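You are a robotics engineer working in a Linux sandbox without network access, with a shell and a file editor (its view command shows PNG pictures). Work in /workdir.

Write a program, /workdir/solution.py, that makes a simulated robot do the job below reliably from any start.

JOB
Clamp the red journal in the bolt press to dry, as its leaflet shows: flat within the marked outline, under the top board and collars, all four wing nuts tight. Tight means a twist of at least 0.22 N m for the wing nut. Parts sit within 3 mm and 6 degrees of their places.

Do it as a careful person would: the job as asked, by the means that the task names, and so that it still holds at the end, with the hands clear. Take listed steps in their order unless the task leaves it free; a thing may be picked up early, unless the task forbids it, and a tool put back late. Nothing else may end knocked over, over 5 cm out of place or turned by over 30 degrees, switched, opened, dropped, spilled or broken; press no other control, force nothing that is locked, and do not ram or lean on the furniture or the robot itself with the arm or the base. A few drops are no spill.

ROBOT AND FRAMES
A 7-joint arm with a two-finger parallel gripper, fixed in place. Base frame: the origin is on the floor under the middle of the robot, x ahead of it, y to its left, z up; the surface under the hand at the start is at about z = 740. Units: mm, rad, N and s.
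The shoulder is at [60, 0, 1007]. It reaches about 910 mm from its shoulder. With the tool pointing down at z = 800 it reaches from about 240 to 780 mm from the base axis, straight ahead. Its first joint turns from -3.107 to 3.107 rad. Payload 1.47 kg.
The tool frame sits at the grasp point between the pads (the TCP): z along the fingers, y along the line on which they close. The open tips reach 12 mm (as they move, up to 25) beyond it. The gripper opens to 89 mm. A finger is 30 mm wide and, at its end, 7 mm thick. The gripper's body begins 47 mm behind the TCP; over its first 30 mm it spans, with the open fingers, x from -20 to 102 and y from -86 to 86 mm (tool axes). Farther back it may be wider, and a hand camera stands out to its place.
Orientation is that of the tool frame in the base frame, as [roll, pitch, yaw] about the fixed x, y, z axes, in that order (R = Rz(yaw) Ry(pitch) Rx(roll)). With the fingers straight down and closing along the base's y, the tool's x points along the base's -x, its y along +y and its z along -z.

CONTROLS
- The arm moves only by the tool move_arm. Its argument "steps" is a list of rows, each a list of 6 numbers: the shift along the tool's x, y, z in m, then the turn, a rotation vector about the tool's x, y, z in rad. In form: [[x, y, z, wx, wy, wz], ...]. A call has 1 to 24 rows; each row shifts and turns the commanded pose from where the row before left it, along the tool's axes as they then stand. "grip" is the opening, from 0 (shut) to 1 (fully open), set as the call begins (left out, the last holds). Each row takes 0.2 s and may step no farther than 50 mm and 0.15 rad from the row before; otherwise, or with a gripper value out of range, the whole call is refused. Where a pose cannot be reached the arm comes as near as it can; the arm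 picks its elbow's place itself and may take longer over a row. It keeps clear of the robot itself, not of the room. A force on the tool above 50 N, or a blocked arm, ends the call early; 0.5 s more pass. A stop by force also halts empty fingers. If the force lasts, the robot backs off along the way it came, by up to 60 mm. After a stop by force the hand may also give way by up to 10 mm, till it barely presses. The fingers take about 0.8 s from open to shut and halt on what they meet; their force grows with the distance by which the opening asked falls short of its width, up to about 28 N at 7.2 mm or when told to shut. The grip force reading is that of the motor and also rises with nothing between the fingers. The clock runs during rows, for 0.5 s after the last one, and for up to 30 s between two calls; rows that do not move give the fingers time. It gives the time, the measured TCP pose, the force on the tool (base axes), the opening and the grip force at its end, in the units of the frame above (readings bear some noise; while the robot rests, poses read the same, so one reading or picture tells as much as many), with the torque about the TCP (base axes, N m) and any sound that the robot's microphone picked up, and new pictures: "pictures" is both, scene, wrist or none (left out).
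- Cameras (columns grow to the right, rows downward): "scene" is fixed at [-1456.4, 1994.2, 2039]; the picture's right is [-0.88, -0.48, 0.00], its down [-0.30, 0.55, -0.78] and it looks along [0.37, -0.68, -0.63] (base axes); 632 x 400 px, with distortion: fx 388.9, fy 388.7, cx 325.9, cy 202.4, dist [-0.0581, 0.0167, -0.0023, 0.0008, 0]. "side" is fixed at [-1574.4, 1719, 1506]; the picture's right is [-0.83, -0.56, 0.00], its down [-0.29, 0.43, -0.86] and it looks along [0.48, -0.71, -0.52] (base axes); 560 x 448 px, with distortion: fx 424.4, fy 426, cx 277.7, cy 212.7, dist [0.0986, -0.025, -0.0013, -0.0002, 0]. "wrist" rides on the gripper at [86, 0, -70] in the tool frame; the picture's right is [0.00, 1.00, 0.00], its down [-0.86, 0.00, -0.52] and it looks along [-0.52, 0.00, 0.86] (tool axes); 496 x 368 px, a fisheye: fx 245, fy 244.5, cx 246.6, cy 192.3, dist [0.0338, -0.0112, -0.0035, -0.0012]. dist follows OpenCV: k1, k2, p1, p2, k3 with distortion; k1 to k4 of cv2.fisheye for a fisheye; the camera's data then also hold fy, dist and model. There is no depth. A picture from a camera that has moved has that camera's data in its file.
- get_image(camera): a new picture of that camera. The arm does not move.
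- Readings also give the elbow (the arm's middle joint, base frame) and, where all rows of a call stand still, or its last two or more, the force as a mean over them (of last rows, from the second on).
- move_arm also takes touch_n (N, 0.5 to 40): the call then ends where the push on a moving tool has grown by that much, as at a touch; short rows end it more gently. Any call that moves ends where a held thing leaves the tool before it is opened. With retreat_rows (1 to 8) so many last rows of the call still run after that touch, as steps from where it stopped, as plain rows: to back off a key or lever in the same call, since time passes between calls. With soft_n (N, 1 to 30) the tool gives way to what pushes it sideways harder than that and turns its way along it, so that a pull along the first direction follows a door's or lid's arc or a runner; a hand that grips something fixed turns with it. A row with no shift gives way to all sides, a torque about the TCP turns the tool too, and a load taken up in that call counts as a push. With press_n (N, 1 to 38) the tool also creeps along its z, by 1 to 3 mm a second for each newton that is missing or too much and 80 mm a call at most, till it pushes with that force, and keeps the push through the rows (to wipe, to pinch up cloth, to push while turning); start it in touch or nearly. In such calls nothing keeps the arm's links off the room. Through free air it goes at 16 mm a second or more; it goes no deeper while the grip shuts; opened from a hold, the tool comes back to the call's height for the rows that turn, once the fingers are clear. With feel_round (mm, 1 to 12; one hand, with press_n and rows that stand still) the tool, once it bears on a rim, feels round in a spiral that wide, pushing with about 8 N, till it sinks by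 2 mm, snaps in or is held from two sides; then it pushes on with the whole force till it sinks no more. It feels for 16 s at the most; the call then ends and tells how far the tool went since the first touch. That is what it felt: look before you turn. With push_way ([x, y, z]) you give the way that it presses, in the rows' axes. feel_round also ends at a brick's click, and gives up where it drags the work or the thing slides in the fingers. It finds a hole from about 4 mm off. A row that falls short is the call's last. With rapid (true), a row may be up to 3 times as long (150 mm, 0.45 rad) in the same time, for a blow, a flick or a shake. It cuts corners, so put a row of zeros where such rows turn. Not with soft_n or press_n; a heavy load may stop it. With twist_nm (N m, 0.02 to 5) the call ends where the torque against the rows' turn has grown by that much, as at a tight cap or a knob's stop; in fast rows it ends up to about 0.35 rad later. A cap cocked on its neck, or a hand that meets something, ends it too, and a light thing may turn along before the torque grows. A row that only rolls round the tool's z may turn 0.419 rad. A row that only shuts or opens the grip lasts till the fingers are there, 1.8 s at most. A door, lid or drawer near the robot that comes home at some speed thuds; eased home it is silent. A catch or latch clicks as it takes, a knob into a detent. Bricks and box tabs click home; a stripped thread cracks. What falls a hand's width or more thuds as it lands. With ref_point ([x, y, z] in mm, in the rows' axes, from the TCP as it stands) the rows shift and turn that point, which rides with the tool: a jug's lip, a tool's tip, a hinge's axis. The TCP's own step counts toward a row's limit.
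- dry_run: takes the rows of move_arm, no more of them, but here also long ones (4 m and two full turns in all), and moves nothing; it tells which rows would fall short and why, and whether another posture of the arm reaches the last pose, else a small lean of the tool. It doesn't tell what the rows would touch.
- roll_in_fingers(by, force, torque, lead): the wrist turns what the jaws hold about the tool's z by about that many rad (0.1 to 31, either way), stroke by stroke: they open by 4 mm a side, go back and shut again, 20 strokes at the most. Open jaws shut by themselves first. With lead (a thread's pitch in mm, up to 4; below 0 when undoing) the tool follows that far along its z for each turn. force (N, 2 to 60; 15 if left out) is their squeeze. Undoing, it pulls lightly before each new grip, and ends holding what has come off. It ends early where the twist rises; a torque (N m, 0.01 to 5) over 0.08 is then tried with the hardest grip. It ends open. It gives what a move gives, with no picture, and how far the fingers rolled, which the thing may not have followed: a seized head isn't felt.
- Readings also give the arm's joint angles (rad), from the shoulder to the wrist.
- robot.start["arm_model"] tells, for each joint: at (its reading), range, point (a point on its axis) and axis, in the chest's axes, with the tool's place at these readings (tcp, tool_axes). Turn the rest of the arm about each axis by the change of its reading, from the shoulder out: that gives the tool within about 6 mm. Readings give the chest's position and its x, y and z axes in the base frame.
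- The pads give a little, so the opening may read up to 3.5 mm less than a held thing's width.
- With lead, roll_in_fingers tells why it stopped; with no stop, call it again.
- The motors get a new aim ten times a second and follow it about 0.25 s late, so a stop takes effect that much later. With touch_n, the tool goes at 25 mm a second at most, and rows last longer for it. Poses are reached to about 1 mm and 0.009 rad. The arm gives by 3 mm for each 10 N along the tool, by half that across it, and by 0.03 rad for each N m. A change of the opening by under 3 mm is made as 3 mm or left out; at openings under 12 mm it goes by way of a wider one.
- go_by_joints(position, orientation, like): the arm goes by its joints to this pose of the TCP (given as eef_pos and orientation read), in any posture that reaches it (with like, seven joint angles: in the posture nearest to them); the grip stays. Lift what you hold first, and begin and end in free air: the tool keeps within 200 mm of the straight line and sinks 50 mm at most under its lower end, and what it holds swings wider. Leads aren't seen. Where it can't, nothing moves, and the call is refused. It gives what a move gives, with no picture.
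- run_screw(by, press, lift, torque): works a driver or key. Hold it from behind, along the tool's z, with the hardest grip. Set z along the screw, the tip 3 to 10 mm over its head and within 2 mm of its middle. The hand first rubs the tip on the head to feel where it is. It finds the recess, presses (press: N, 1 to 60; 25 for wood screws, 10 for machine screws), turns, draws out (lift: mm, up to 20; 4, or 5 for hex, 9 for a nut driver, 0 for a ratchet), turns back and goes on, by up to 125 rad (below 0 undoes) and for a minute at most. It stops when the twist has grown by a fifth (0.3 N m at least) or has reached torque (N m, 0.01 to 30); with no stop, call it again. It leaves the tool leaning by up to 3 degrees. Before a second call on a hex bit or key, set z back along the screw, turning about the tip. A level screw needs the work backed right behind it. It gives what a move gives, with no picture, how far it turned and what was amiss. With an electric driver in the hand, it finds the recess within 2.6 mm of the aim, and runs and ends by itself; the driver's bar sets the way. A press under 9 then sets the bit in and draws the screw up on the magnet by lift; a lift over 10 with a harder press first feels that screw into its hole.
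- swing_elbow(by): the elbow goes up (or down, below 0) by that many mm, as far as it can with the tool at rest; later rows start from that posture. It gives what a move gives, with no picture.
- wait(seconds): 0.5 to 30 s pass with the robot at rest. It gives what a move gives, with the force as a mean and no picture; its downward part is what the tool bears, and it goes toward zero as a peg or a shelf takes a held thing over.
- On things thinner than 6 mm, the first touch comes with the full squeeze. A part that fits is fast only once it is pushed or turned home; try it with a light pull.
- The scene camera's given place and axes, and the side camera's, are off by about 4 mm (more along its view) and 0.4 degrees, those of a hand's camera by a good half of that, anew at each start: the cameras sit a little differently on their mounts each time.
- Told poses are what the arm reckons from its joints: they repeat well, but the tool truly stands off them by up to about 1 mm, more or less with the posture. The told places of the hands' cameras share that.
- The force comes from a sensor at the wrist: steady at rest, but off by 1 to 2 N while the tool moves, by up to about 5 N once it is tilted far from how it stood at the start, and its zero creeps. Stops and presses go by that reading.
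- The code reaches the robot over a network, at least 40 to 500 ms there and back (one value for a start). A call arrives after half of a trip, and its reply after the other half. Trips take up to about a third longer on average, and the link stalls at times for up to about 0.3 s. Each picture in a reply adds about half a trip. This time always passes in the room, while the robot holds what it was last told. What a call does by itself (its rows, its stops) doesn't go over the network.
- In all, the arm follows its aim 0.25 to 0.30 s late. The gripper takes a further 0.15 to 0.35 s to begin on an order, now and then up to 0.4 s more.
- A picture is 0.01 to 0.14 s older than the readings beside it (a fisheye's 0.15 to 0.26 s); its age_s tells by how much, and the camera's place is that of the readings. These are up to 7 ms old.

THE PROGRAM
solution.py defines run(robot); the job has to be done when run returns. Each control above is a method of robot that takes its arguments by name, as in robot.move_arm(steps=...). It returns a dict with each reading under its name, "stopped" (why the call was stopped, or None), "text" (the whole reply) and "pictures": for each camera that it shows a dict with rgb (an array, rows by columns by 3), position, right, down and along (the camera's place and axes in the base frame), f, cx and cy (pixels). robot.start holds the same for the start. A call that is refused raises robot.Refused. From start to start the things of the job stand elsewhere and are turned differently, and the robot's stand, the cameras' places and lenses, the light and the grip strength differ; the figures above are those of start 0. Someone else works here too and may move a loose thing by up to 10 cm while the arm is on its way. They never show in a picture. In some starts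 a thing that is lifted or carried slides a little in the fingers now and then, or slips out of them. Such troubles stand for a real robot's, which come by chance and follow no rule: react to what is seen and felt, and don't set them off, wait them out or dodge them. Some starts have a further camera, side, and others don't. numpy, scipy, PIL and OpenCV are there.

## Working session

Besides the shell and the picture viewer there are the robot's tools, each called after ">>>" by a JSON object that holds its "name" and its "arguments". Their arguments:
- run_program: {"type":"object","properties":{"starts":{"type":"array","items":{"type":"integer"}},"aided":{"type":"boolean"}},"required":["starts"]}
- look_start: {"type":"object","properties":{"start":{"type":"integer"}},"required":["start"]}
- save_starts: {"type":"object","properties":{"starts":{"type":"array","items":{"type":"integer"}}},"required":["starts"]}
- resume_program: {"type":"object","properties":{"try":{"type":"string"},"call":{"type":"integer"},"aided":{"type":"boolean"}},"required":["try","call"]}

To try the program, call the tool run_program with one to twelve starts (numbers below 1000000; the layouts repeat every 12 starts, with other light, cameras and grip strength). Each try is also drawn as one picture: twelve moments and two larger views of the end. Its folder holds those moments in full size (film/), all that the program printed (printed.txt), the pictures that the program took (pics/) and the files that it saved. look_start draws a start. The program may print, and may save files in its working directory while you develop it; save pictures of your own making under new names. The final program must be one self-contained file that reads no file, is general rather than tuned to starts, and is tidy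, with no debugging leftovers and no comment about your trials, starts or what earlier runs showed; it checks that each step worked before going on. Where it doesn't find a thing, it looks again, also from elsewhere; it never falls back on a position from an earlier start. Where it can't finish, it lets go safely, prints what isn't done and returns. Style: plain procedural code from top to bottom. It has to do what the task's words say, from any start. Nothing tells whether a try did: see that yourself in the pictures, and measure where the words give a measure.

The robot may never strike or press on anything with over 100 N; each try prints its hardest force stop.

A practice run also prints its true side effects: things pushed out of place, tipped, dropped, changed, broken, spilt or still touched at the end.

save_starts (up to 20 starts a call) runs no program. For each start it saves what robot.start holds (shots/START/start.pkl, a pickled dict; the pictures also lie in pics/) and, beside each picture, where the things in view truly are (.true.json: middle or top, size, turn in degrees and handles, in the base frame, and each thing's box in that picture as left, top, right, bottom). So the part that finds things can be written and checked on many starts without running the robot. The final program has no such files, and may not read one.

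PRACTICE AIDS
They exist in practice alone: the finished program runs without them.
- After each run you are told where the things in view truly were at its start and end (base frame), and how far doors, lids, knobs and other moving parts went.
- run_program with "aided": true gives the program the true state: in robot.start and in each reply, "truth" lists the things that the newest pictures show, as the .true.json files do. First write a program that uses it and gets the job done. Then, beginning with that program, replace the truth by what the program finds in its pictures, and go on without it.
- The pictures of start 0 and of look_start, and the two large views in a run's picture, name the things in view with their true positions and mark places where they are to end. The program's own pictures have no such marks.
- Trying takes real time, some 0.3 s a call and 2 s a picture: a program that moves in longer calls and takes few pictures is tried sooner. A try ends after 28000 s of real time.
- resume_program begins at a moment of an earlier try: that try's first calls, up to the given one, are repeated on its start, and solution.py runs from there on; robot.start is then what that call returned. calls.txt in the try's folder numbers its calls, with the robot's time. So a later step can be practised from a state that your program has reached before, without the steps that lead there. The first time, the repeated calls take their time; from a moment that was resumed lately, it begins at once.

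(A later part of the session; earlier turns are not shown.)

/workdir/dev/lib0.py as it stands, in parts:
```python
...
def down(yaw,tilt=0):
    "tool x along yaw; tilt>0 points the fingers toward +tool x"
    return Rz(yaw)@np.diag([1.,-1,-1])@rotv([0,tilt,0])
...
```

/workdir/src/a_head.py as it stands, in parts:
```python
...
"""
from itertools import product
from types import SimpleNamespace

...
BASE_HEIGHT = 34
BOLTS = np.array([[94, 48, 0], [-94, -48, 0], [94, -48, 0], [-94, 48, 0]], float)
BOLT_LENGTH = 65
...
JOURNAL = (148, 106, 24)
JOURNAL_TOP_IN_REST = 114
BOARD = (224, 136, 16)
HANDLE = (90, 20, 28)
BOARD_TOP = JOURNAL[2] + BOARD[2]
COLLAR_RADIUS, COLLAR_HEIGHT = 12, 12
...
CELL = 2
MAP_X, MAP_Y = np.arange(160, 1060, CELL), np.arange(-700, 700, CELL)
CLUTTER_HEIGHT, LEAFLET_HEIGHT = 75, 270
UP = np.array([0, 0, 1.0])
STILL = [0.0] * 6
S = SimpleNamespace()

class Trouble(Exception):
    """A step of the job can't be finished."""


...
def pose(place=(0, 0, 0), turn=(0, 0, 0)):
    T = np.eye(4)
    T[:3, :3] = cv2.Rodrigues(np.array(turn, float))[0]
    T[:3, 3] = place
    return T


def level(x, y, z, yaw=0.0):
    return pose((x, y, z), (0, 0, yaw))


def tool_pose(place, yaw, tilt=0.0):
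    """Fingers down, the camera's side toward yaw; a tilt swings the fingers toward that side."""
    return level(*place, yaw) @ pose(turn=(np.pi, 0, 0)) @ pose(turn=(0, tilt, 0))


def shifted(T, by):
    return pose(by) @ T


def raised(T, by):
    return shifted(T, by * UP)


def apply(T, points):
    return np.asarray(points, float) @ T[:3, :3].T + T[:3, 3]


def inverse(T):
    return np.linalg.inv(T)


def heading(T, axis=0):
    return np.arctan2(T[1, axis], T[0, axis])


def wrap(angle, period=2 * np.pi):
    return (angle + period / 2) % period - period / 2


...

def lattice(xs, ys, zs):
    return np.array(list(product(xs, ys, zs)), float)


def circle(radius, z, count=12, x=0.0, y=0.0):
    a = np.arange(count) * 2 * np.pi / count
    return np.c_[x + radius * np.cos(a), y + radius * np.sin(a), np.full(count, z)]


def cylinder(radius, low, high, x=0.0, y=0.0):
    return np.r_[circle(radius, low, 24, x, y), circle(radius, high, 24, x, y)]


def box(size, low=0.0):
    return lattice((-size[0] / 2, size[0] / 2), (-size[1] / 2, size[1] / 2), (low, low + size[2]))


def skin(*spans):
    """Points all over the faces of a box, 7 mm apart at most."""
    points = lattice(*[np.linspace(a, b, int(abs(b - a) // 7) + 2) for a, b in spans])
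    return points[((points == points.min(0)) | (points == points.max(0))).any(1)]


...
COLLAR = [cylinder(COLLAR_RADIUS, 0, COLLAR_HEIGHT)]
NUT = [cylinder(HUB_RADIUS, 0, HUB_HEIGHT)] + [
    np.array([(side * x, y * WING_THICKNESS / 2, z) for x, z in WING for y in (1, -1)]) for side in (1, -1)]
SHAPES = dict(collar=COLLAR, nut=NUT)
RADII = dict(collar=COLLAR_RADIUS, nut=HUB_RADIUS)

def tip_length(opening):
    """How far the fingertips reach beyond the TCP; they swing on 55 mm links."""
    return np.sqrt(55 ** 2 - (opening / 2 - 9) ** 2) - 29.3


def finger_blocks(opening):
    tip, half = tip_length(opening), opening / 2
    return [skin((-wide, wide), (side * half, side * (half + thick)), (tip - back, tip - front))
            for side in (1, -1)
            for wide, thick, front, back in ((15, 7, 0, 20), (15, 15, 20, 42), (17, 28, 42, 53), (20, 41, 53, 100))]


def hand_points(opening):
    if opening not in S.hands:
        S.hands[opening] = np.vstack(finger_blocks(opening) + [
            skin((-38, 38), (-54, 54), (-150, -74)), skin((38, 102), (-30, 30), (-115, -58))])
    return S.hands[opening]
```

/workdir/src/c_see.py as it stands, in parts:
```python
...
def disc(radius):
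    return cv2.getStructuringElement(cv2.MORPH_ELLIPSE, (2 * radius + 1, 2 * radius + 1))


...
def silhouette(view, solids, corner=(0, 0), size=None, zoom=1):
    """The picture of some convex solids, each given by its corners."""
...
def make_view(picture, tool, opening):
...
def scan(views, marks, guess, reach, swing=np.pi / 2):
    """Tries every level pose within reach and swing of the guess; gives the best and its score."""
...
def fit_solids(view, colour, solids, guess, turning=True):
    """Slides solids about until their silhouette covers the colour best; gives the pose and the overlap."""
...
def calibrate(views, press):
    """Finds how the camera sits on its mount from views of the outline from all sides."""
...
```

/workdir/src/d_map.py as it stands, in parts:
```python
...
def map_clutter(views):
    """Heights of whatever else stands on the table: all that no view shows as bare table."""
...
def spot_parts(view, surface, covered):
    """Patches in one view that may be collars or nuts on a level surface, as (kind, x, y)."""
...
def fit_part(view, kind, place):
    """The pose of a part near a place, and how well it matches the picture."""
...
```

View /workdir/dev/v.png

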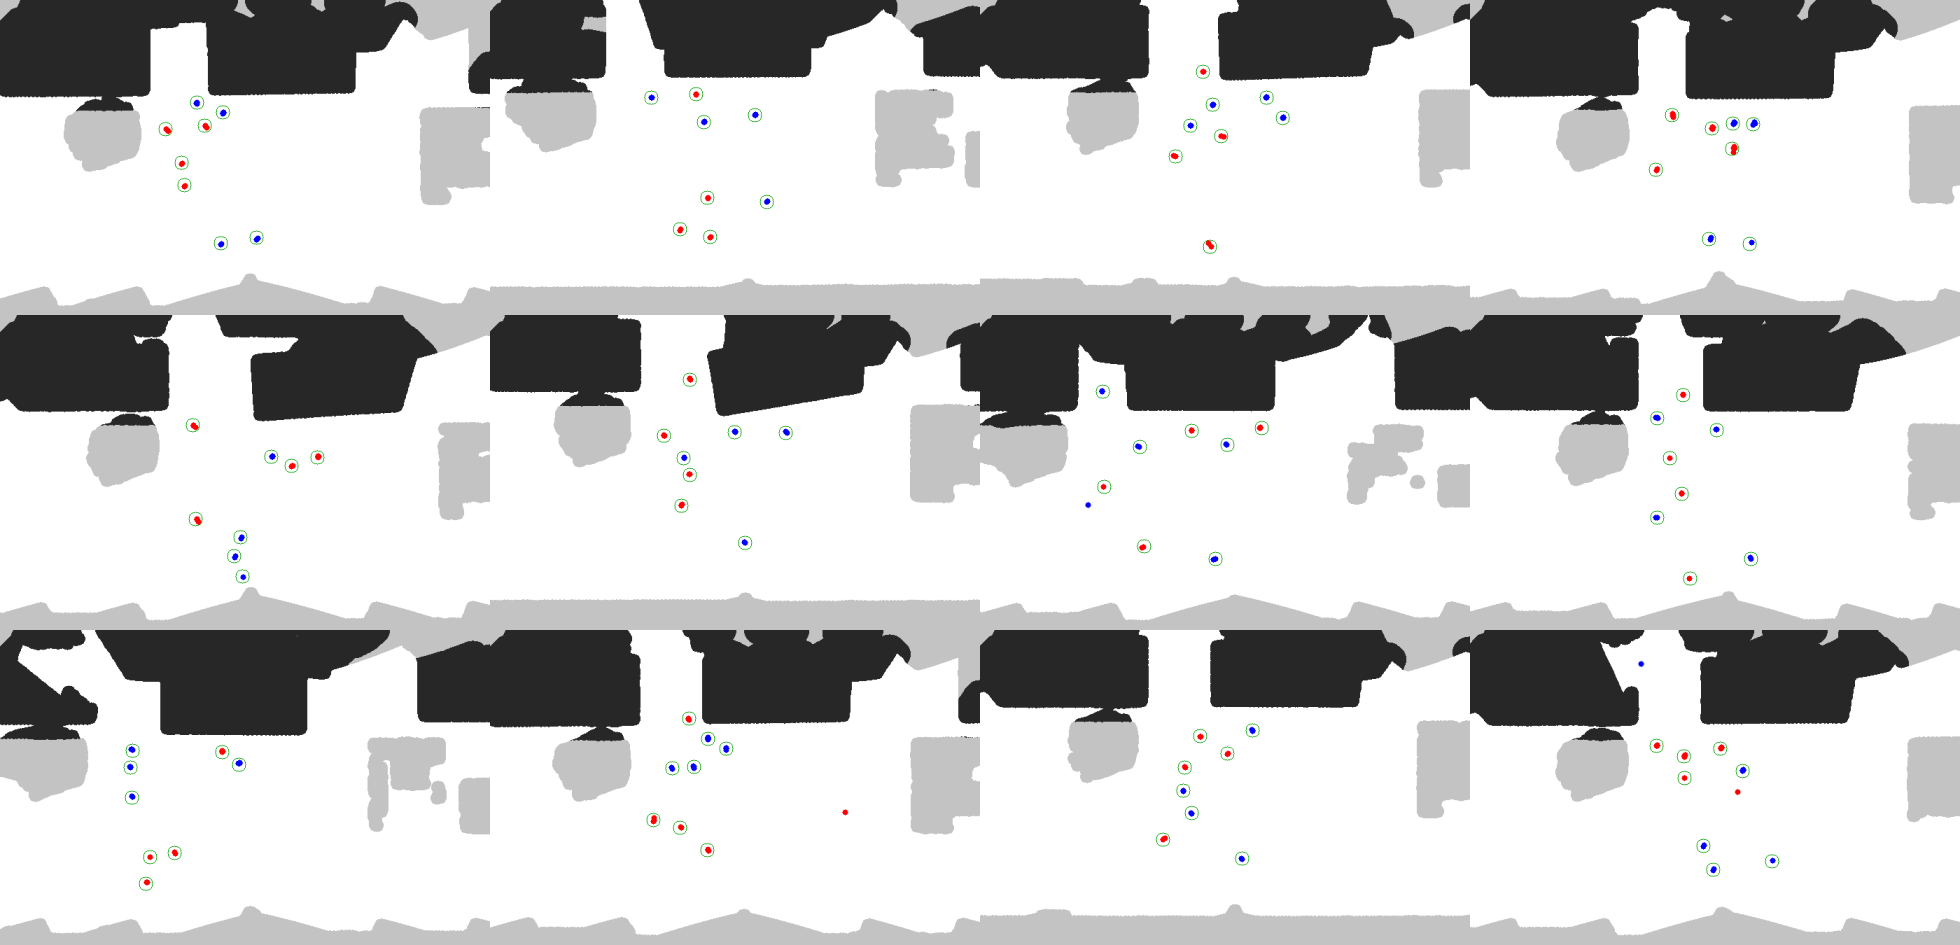

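```bash
cd /workdir; python3 - <<'E'
s=open('src/a_head.py').read()
s=s.replace('''class Trouble(Exception):
    """A step of the job can't be finished."""
''','''class Setback(Exception):
    """Something didn't go as planned; the step is begun again after a fresh look round."""
''')
s=s.replace('''def lattice(xs''','''def azimuth(place):
    return np.arctan2(place[1], place[0] - S.arm.points[0, 0])


def toward(yaw):
    return np.array([np.cos(yaw), np.sin(yaw), 0])


def turn_between(A, B):
    return cv2.Rodrigues(A[:3, :3].T @ B[:3, :3])[0].ravel()


def blend(A, B, share):
    return shifted(A @ pose(turn=share * turn_between(A, B)), share * (B - A)[:3, 3])


def lattice(xs''')
s=s.replace("def hand_points(opening):","@lru_cache\ndef hand_points(opening):")
a=s.index("    if opening not in S.hands"); 
s=s[:a]+'''    body, camera = skin((-38, 38), (-54, 54), (-150, -74)), skin((38, 102), (-30, 30), (-115, -58))
    return np.vstack(finger_blocks(opening) + [body, camera])


'''
s=s.replace("from itertools import product\n","from functools import lru_cache\nfrom itertools import product\n")
open('src/a_head.py','w').write(s)
E
cat > src/b_arm.py <<'E'
# ---------------------------------------------------------------- the arm's joints

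def learn_arm(start):
    model = start['arm_model']
    chest, tool = pose(start['chest position']), pose(model['tcp'])
    chest[:3, :3], tool[:3, :3] = np.transpose(start['chest axes']), np.transpose(model['tool_axes'])
    axes = np.array(model['axis']) @ chest[:3, :3].T
    axes /= np.linalg.norm(axes, axis=1)[:, None]
    low, high = np.transpose(model['range'])
    S.arm = SimpleNamespace(at=np.array(model['at']), low=low + 0.12, high=high - 0.12, axes=axes,
                            points=apply(chest, model['point']), tool=chest @ tool)


def forward(joints):
    """The tool's pose, and a point on each joint's axis and that axis."""
    T, points, axes = np.eye(4), np.empty((7, 3)), np.empty((7, 3))
    for i, turn in enumerate(joints - S.arm.at):
        points[i], axes[i] = apply(T, S.arm.points[i]), T[:3, :3] @ S.arm.axes[i]
        T[:3, :3] = T[:3, :3] @ cv2.Rodrigues(S.arm.axes[i] * turn)[0]
        T[:3, 3] = points[i] - T[:3, :3] @ S.arm.points[i]
    return T @ S.arm.tool, points, axes


def solve(target, joints):
    """Joint angles for a pose, found from the given ones, with the elbow kept up; or None."""
    joints = np.array(joints, float)
    for step in range(50):
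        T, points, axes = forward(joints)
        miss = np.r_[(target - T)[:3, 3] / 300, T[:3, :3] @ turn_between(T, target)]
        J = np.vstack([np.cross(axes, T[:3, 3] - points).T / 300, axes.T])
        back = J.T @ np.linalg.inv(J @ J.T + 1e-3 * np.eye(6))
        elbow_up = -0.3 * joints * np.eye(7)[2] * (step < 30)
        change = back @ (miss - J @ elbow_up) + elbow_up
        joints += change / max(1, np.abs(change).max() / 0.4)
        joints[:6] = np.clip(joints, S.arm.low, S.arm.high)[:6]
        if np.abs(change).max() < 2e-3:
            break
    return joints if np.abs(miss).max() < 3e-3 else None


def postures(target):
    """The ways of reaching a pose, as (awkwardness, joint angles), the easiest first."""
    found = []
    for forearm, wrist in ((0, 1.1), (1.5, 1.1), (-1.5, 1.1), (0, -0.6), (2.7, 1), (-2.7, 1)):
        q = solve(target, [azimuth(target[:3, 3]), 0.2, 0, 1.9, forearm, wrist, 0])
        if q is None:
            continue
        q[6] = wrap(q[6])
        if S.arm.low[6] < q[6] < S.arm.high[6]:
            strain = 2 * abs(q[2]) + 0.3 * abs(q[4]) + 0.5 * (q[5] < 0.2) + max(0, abs(q[6]) - 2.2) + 3 * max(0, q[3] - 2.7)
            found.append((strain + 0.12 * np.abs(q - S.joints).sum(), q))
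    return sorted(found, key=lambda posture: posture[0])


def link_points(joints):
    """Points round the underside of the forearm and the wrist."""
    points = forward(joints)[1]
    spine = np.r_[np.linspace(points[3], points[5], 7), np.linspace(points[5], points[6], 4)]
    return (spine[:, None] + np.r_[circle(56, -10, 12), circle(36, -44, 8), [[0, 0, -56]]]).reshape(-1, 3)


E
cat > src/e_move.py <<'E'
# ---------------------------------------------------------------- keeping clear

def press_solids():
    solids = [box((*BOARD[:2], BASE_HEIGHT), -BASE_HEIGHT)] + [cylinder(4, 0, BOLT_LENGTH, x, y) for x, y, _ in BOLTS]
    if S.journal_in:
        solids.append(box(JOURNAL))
    if S.board_on:
        solids += [box(BOARD, JOURNAL[2]), box(HANDLE, BOARD_TOP)]
    solids += [cylinder(COLLAR_RADIUS, 0, BOARD_TOP + COLLAR_HEIGHT, *BOLTS[i, :2]) for i in S.collars]
    solids += [cylinder(21, 0, BOLT_LENGTH + 16, *BOLTS[i, :2]) for i in S.nuts]
    return [apply(S.press, solid) for solid in solids]


def map_obstacles(without=None):
    """The height of everything on the table, apart from the thing that is being handled."""
    solids = press_solids() + [apply(S.rest, box((120, 70, 32)))]
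    for thing in S.loose:
        if thing is not without:
            solids += [apply(thing.pose, solid) for solid in SHAPES[thing.kind]]
    heights = np.full((len(MAP_X), len(MAP_Y)), S.table, np.float32)
    for solid in sorted(solids, key=lambda solid: solid[:, 2].max()):
        cells = np.int32(np.round((solid[:, [1, 0]] - (MAP_Y[0], MAP_X[0])) / CELL))
        cv2.fillConvexPoly(heights, cv2.convexHull(cells), solid[:, 2].max())
    S.heights = np.maximum(cv2.dilate(heights, np.ones((3, 3))), S.table + cv2.dilate(S.clutter, disc(3)))


def clearance(points):
    i = np.clip(np.int32((points[:, 0] - MAP_X[0]) / CELL + 0.5), 0, len(MAP_X) - 1)
    j = np.clip(np.int32((points[:, 1] - MAP_Y[0]) / CELL + 0.5), 0, len(MAP_Y) - 1)
    return (points[:, 2] - S.heights[i, j]).min()


def choose(options, opening, rise=50):
    """The cheapest of the (cost, tool pose, ...) options that is clear and in reach, also from above."""
    best, least = None, np.inf
    for cost, tool, *details in sorted(options, key=lambda option: option[0]):
        if cost >= least:
            break
        if min(clearance(apply(tool, hand_points(width))) for width in opening) < 0.5:
            continue
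        for strain, joints in postures(tool):
            above = solve(raised(tool, rise), joints)
            if cost + strain < least and above is not None and clearance(link_points(joints)) > 5:
                best, least = (tool, above, *details), cost + strain
                break
    if best is None:
        raise Setback('no clear way to reach it')
    return best


# ---------------------------------------------------------------- moving

def note(reply):
    S.reply = reply
    S.tool = pose(reply['eef_pos'], Rotation.from_euler('xyz', reply['orientation']).as_rotvec())
    S.joints, S.opening = np.array(reply['joint angles']), reply['gripper_width']
    if S.held and S.opening < S.held.width - 2.5:
        kind, S.held = S.held.kind, None
        raise Setback(f'the {kind} slipped out of the fingers')
    return reply['stopped']


def send(rows, **options):
    """Runs the rows; tells why they were stopped, if so."""
    for first in range(0, len(rows), 24):
        stopped = note(S.robot.move_arm(steps=rows[first:first + 24], **options))
        if stopped:
            return stopped
    return None


def rows_to(target, step):
    shift, turn = (target - S.tool)[:3, 3], turn_between(S.tool, target)
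    count = int(max(np.linalg.norm(shift) / step, np.linalg.norm(turn) / 0.13)) + 1
    return [np.r_[blend(S.tool, target, i / count)[:3, :3].T @ shift / count / 1000, turn / count].tolist()
            for i in range(count)]


def move_to(target, step=35):
    if send(rows_to(target, step)):
        raise Setback('the hand met something')


def settle_at(target):
    """Moves to a pose and takes up what the arm falls short of it."""
    for _ in range(3):
        send(rows_to(target, 25) + [STILL])
        if np.abs(target - S.tool)[:3, 3].max() < 0.45 and np.linalg.norm(turn_between(S.tool, target)) < 0.008:
            break


def feel_to(target, step=4, force=4):
    """Moves gently to a pose; tells whether a touch ended the move before it."""
    for _ in range(4):
        before = S.tool
        if not send(rows_to(target, step), touch_n=force):
            return False
        if np.linalg.norm((S.tool - before)[:3, 3]) < 1.2:
            break
    return True


def open_to(opening):
    S.held = None
    send([STILL], grip=opening / 89)


def shut():
    """Shuts the fingers; gives the width at which they come to rest."""
    send([STILL], grip=0.0)
    for _ in range(3):
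        if S.reply['gripper_force'] > 15:
            break
        send([STILL])
    return S.opening


def moving_points():
    points = hand_points(round(S.opening))
    return np.r_[points, S.held.points] if S.held else points


def line_clearance(A, B):
    return min(clearance(apply(blend(A, B, share), moving_points())) for share in np.linspace(0.2, 0.8, 7))


def lift_over(tool, joints, pull):
    """The pose over this one, drawn in by pull, from which the arm can swing freely; and its joint angles."""
    lowest = apply(tool, moving_points())[:, 2].min()
    pull = np.clip(np.hypot(*tool[:2, 3]) - 520, 0, pull)
    over = shifted(tool, max(0, S.table + SWING_HEIGHT - lowest) * UP - pull * toward(azimuth(tool[:3, 3])))
    return over, solve(over, joints)


def swing_to(target, joints):
    orientation = Rotation.from_matrix(target[:3, :3]).as_euler('xyz')
    if note(S.robot.go_by_joints(position=target[:3, 3].tolist(), orientation=orientation.tolist(), like=joints.tolist())):
        raise Setback('the arm met something')


def travel(target, joints):
    """Goes to a pose in free air: straight if it is close by, else up, over by the joints, and down."""
    if np.abs(joints - S.joints).max() < 0.45 and line_clearance(S.tool, target) > 15:
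        return move_to(target)
    routes = []
    for pull in (0, 50, 100, 170):
        (start, q_start), (end, q_end) = lift_over(S.tool, S.joints, pull), lift_over(target, joints, pull)
        if q_start is None or q_end is None:
            continue
        swing = min(min(clearance(apply(forward(q)[0], moving_points())), clearance(link_points(q)) + 20)
                    for q in np.linspace(q_start, q_end, 16))
        room = min(swing - 15, line_clearance(S.tool, start), line_clearance(end, target))
        routes.append((min(room, 10) - pull / 100, start, end, q_end))
    if not routes:
        raise Setback('no way there')
    _, start, end, q_end = max(routes, key=lambda route: route[0])
    if np.abs(start - S.tool).max() > 3:
        move_to(start)
    try:
        swing_to(end, q_end)
    except S.robot.Refused:
        home = tool_pose((480, 0, S.table + 330), 0)
        swing_to(home, postures(home)[0][1])
        swing_to(end, q_end)
    if np.abs(target - S.tool).max() > 1:
        move_to(target)


# ---------------------------------------------------------------- looking

def look():
    send([STILL], pictures='wrist')
    return make_view(S.reply['pictures']['wrist'], S.tool, S.opening)


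def camera_at(place, yaw, tilt):
    return tool_pose(place, yaw, tilt) @ pose(-S.lens)


def look_from(poses):
    travel(*choose([(0.2 * rank, tool) for rank, tool in enumerate(poses)], [round(S.opening)], 0))
    return look()


def look_down_on(place, distance=220, yaws=None):
    """A picture of a place from as nearly straight above as the arm can get."""
    yaws = azimuth(place) + np.array([0, 0.8, -0.8]) if yaws is None else yaws
    return look_from([camera_at(place + distance * (np.cos(lean) * UP - np.sin(lean) * toward(yaw)), yaw, lean + 0.25)
                      for lean in (-0.2, 0.1, 0.4, 0.7) for yaw in yaws])


E
cat > src/f_find.py <<'E'
# ---------------------------------------------------------------- finding things

def survey():
    """Pictures of the whole table; every round takes them from other places."""
    shift_x, shift_y = ((0, 0), (-30, 110), (10, -110))[S.surveys % 3]
    S.surveys += 1
    open_to(0)
    stations = [(420, 0, 0.3), (420, 280, 0.3), (660, 280, 0.5), (660, 0, 0.5), (640, -300, 0.5), (420, -300, 0.3)]
    return [look_from([camera_at((x + shift_x - back, y + shift_y, S.table + 390), np.arctan2(y, 900), tilt)
                       for back in (0, 60, 120)]) for x, y, tilt in stations]


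def find(views, marks, height, least, name):
    place, score = scan(views, marks, level(560, -40, height), 460)
    if score < least:
        raise Setback(f"the {name} isn't to be seen")
    return place


def bolt_solids(which=range(4)):
    """The grey that shows of the bolts, with the collars that are on them."""
    low = BOARD_TOP + 1 if S.board_on else 21
    return ([np.r_[cylinder(4, low, BOLT_LENGTH - 2.5, *BOLTS[i, :2]), circle(3, BOLT_LENGTH, 24, *BOLTS[i, :2])] for i in which]
            + [circle(COLLAR_RADIUS, BOARD_TOP + COLLAR_HEIGHT, 24, *BOLTS[i, :2]) for i in which if i in S.collars])


def keep_bolt_order(press):
    return press @ level(0, 0, 0, np.pi * (abs(wrap(heading(press) - heading(S.press))) > np.pi / 2))


def find_press(views):
    height = S.table + BASE_HEIGHT
    if S.board_on:
        place = raised(find(views, HANDLE_MARKS, height + JOURNAL[2], 2, 'press'), -JOURNAL[2])
    else:
        place = find(views, BOLT_MARKS + OUTLINE_MARKS, height, 0.35, 'press')
    S.press = keep_bolt_order(place)


def measure_press():
    """Looks at the press from above and places it by its bolts; gives the picture."""
    view = look_down_on(S.press[:3, 3] + 30 * UP, 210, heading(S.press) + np.array([0.5, -0.5]) * np.pi)
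    guess = scan([view], BOLT_MARKS, S.press, 20, 0.15)[0] if not S.board_on else raised(
        scan([view], HANDLE_MARKS, raised(S.press, JOURNAL[2]), 20, 0.15)[0], -JOURNAL[2])
    press, overlap = fit_solids(view, 'grey', bolt_solids(), guess)
    if overlap < 0.4:
        raise Setback("the press isn't where it was")
    S.press = press
    return view


def find_parts(views):
    """All loose collars and nuts, on the table or on the top board."""
    sightings = []
    for view in views:
        press = silhouette(view, press_solids())
        spots = [(*spot, S.table) for spot in spot_parts(view, S.table, press)]
        if S.board_on:
            top = S.press[2, 3] + BOARD_TOP
            fittings = [apply(S.press, cylinder(13, BOARD_TOP, BOLT_LENGTH + 16, x, y)) for x, y, _ in BOLTS]
            spots += [(*spot, top) for spot in spot_parts(view, top, silhouette(view, fittings))
                      if (np.abs(apply(inverse(S.press), [*spot[1:], top])[:2]) < np.array(BOARD[:2]) / 2).all()]
        sightings += [(np.linalg.norm(view.camera[:3, 3] - place), view, kind, np.array(place)) for kind, *place in spots]
    parts = []
    for _, view, kind, place in sorted(sightings, key=lambda sighting: sighting[0]):
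        if all(np.linalg.norm(middle_of(part)[:2] - place[:2]) > 16 for part in parts):
            T, overlap = fit_part(view, kind, place)
            if overlap > 0.55:
                parts.append(SimpleNamespace(kind=kind, pose=T, floor=place[2]))
    return parts


def middle_of(part):
    return apply(part.pose, (0, 0, 10 if part.kind == 'nut' else 6))


def take_stock():
    """Finds everything anew."""
    views = survey()
    S.clutter = map_clutter(views)
    find_press(views)
    S.loose = []
    if not S.journal_in:
        S.rest = find(views, STANDING_MARKS, S.table + JOURNAL_IN_REST, 0.6, 'standing journal')
        S.loose.append(SimpleNamespace(kind='journal', pose=S.rest))
    if not S.board_on:
        S.loose.append(SimpleNamespace(kind='board', pose=find(views, BOARD_MARKS, S.table, 2.5, 'top board')))
    S.loose += find_parts(views)
    known = [apply(S.rest, box((190, 110, 1))), apply(S.press, box((260, 170, 1)))]
    for solid in known:
        cv2.fillConvexPoly(S.clutter, cv2.convexHull(map_cells(solid)), 0)
    map_obstacles()


def loose(kind):
    things = [thing for thing in S.loose if thing.kind == kind]
    if not things:
        raise Setback(f'no {kind} is to be seen')
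    return things


def measure_bench():
    """Feels the height of the press's base, and calibrates the camera on the outline."""
    middle = S.press[:3, 3]
    views = [look_from([camera_at(middle + (100 - 50 * tilt) * toward(yaw) + 220 * UP, yaw, tilt) for tilt in (0, 0.2, 0.4)])
             for yaw in azimuth(middle) + np.array([2.35, 0.8, -0.8, -2.35])]
    press, miss = calibrate(views, S.press)
    if miss > 0.5:
        raise Setback("the outline isn't seen clearly")
    tool, joints = choose([(abs(turn), tool_pose(middle + (tip_length(0) + 12) * UP, azimuth(middle) + turn))
                           for turn in np.arange(-2, 2.1, 0.5)], [0])
    travel(raised(tool, 50), joints)
    move_to(tool)
    if not feel_to(raised(tool, -25), step=1.5, force=3):
        raise Setback("the press isn't under the fingers")
    press[2, 3] = S.tool[2, 3] - tip_length(0)
    move_to(raised(tool, 50))
    S.table = press[2, 3] - BASE_HEIGHT
    S.press = calibrate(views, press)[0]
    S.calibrated = True


E
python3 - <<'E'
s=open('/workdir/src/e_move.py').read()
s=s.replace("""        cells = np.int32(np.round((solid[:, [1, 0]] - (MAP_Y[0], MAP_X[0])) / CELL))
        cv2.fillConvexPoly(heights, cv2.convexHull(cells), solid[:, 2].max())
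""","""        paint(heights, solid, solid[:, 2].max())
""")
s=s.replace("def map_obstacles(","""def paint(heights, solid, value):
    cells = np.int32(np.round((solid[:, [1, 0]] - (MAP_Y[0], MAP_X[0])) / CELL))
    cv2.fillConvexPoly(heights, cv2.convexHull(cells), value)


def map_obstacles(""")
open('/workdir/src/e_move.py','w').write(s)
s=open('/workdir/src/f_find.py').read()
s=s.replace("""    known = [apply(S.rest, box((190, 110, 1))), apply(S.press, box((260, 170, 1)))]
    for solid in known:
        cv2.fillConvexPoly(S.clutter, cv2.convexHull(map_cells(solid)), 0)
""","""    paint(S.clutter, apply(S.rest, box((190, 110, 0))), 0)
    paint(S.clutter, apply(S.press, box((260, 170, 0))), 0)
""")
open('/workdir/src/f_find.py','w').write(s)
s=open('/workdir/src/a_head.py').read()
s=s.replace("JOURNAL_TOP_IN_REST = 114\n","JOURNAL_IN_REST = 8\n")
s=s.replace("CLUTTER_HEIGHT, LEAFLET_HEIGHT = 75, 270\n","CLUTTER_HEIGHT, LEAFLET_HEIGHT, SWING_HEIGHT = 75, 270, 170\n")
s=s.replace("SHAPES = dict(collar=COLLAR, nut=NUT)\n","SHAPES = dict(collar=COLLAR, nut=NUT, board=[box(BOARD), box(HANDLE, BOARD[2])],\n              journal=[box((JOURNAL[0], JOURNAL[2], JOURNAL[1]))])\n")
open('/workdir/src/a_head.py','w').write(s)
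E
```

```text
(no output)
```

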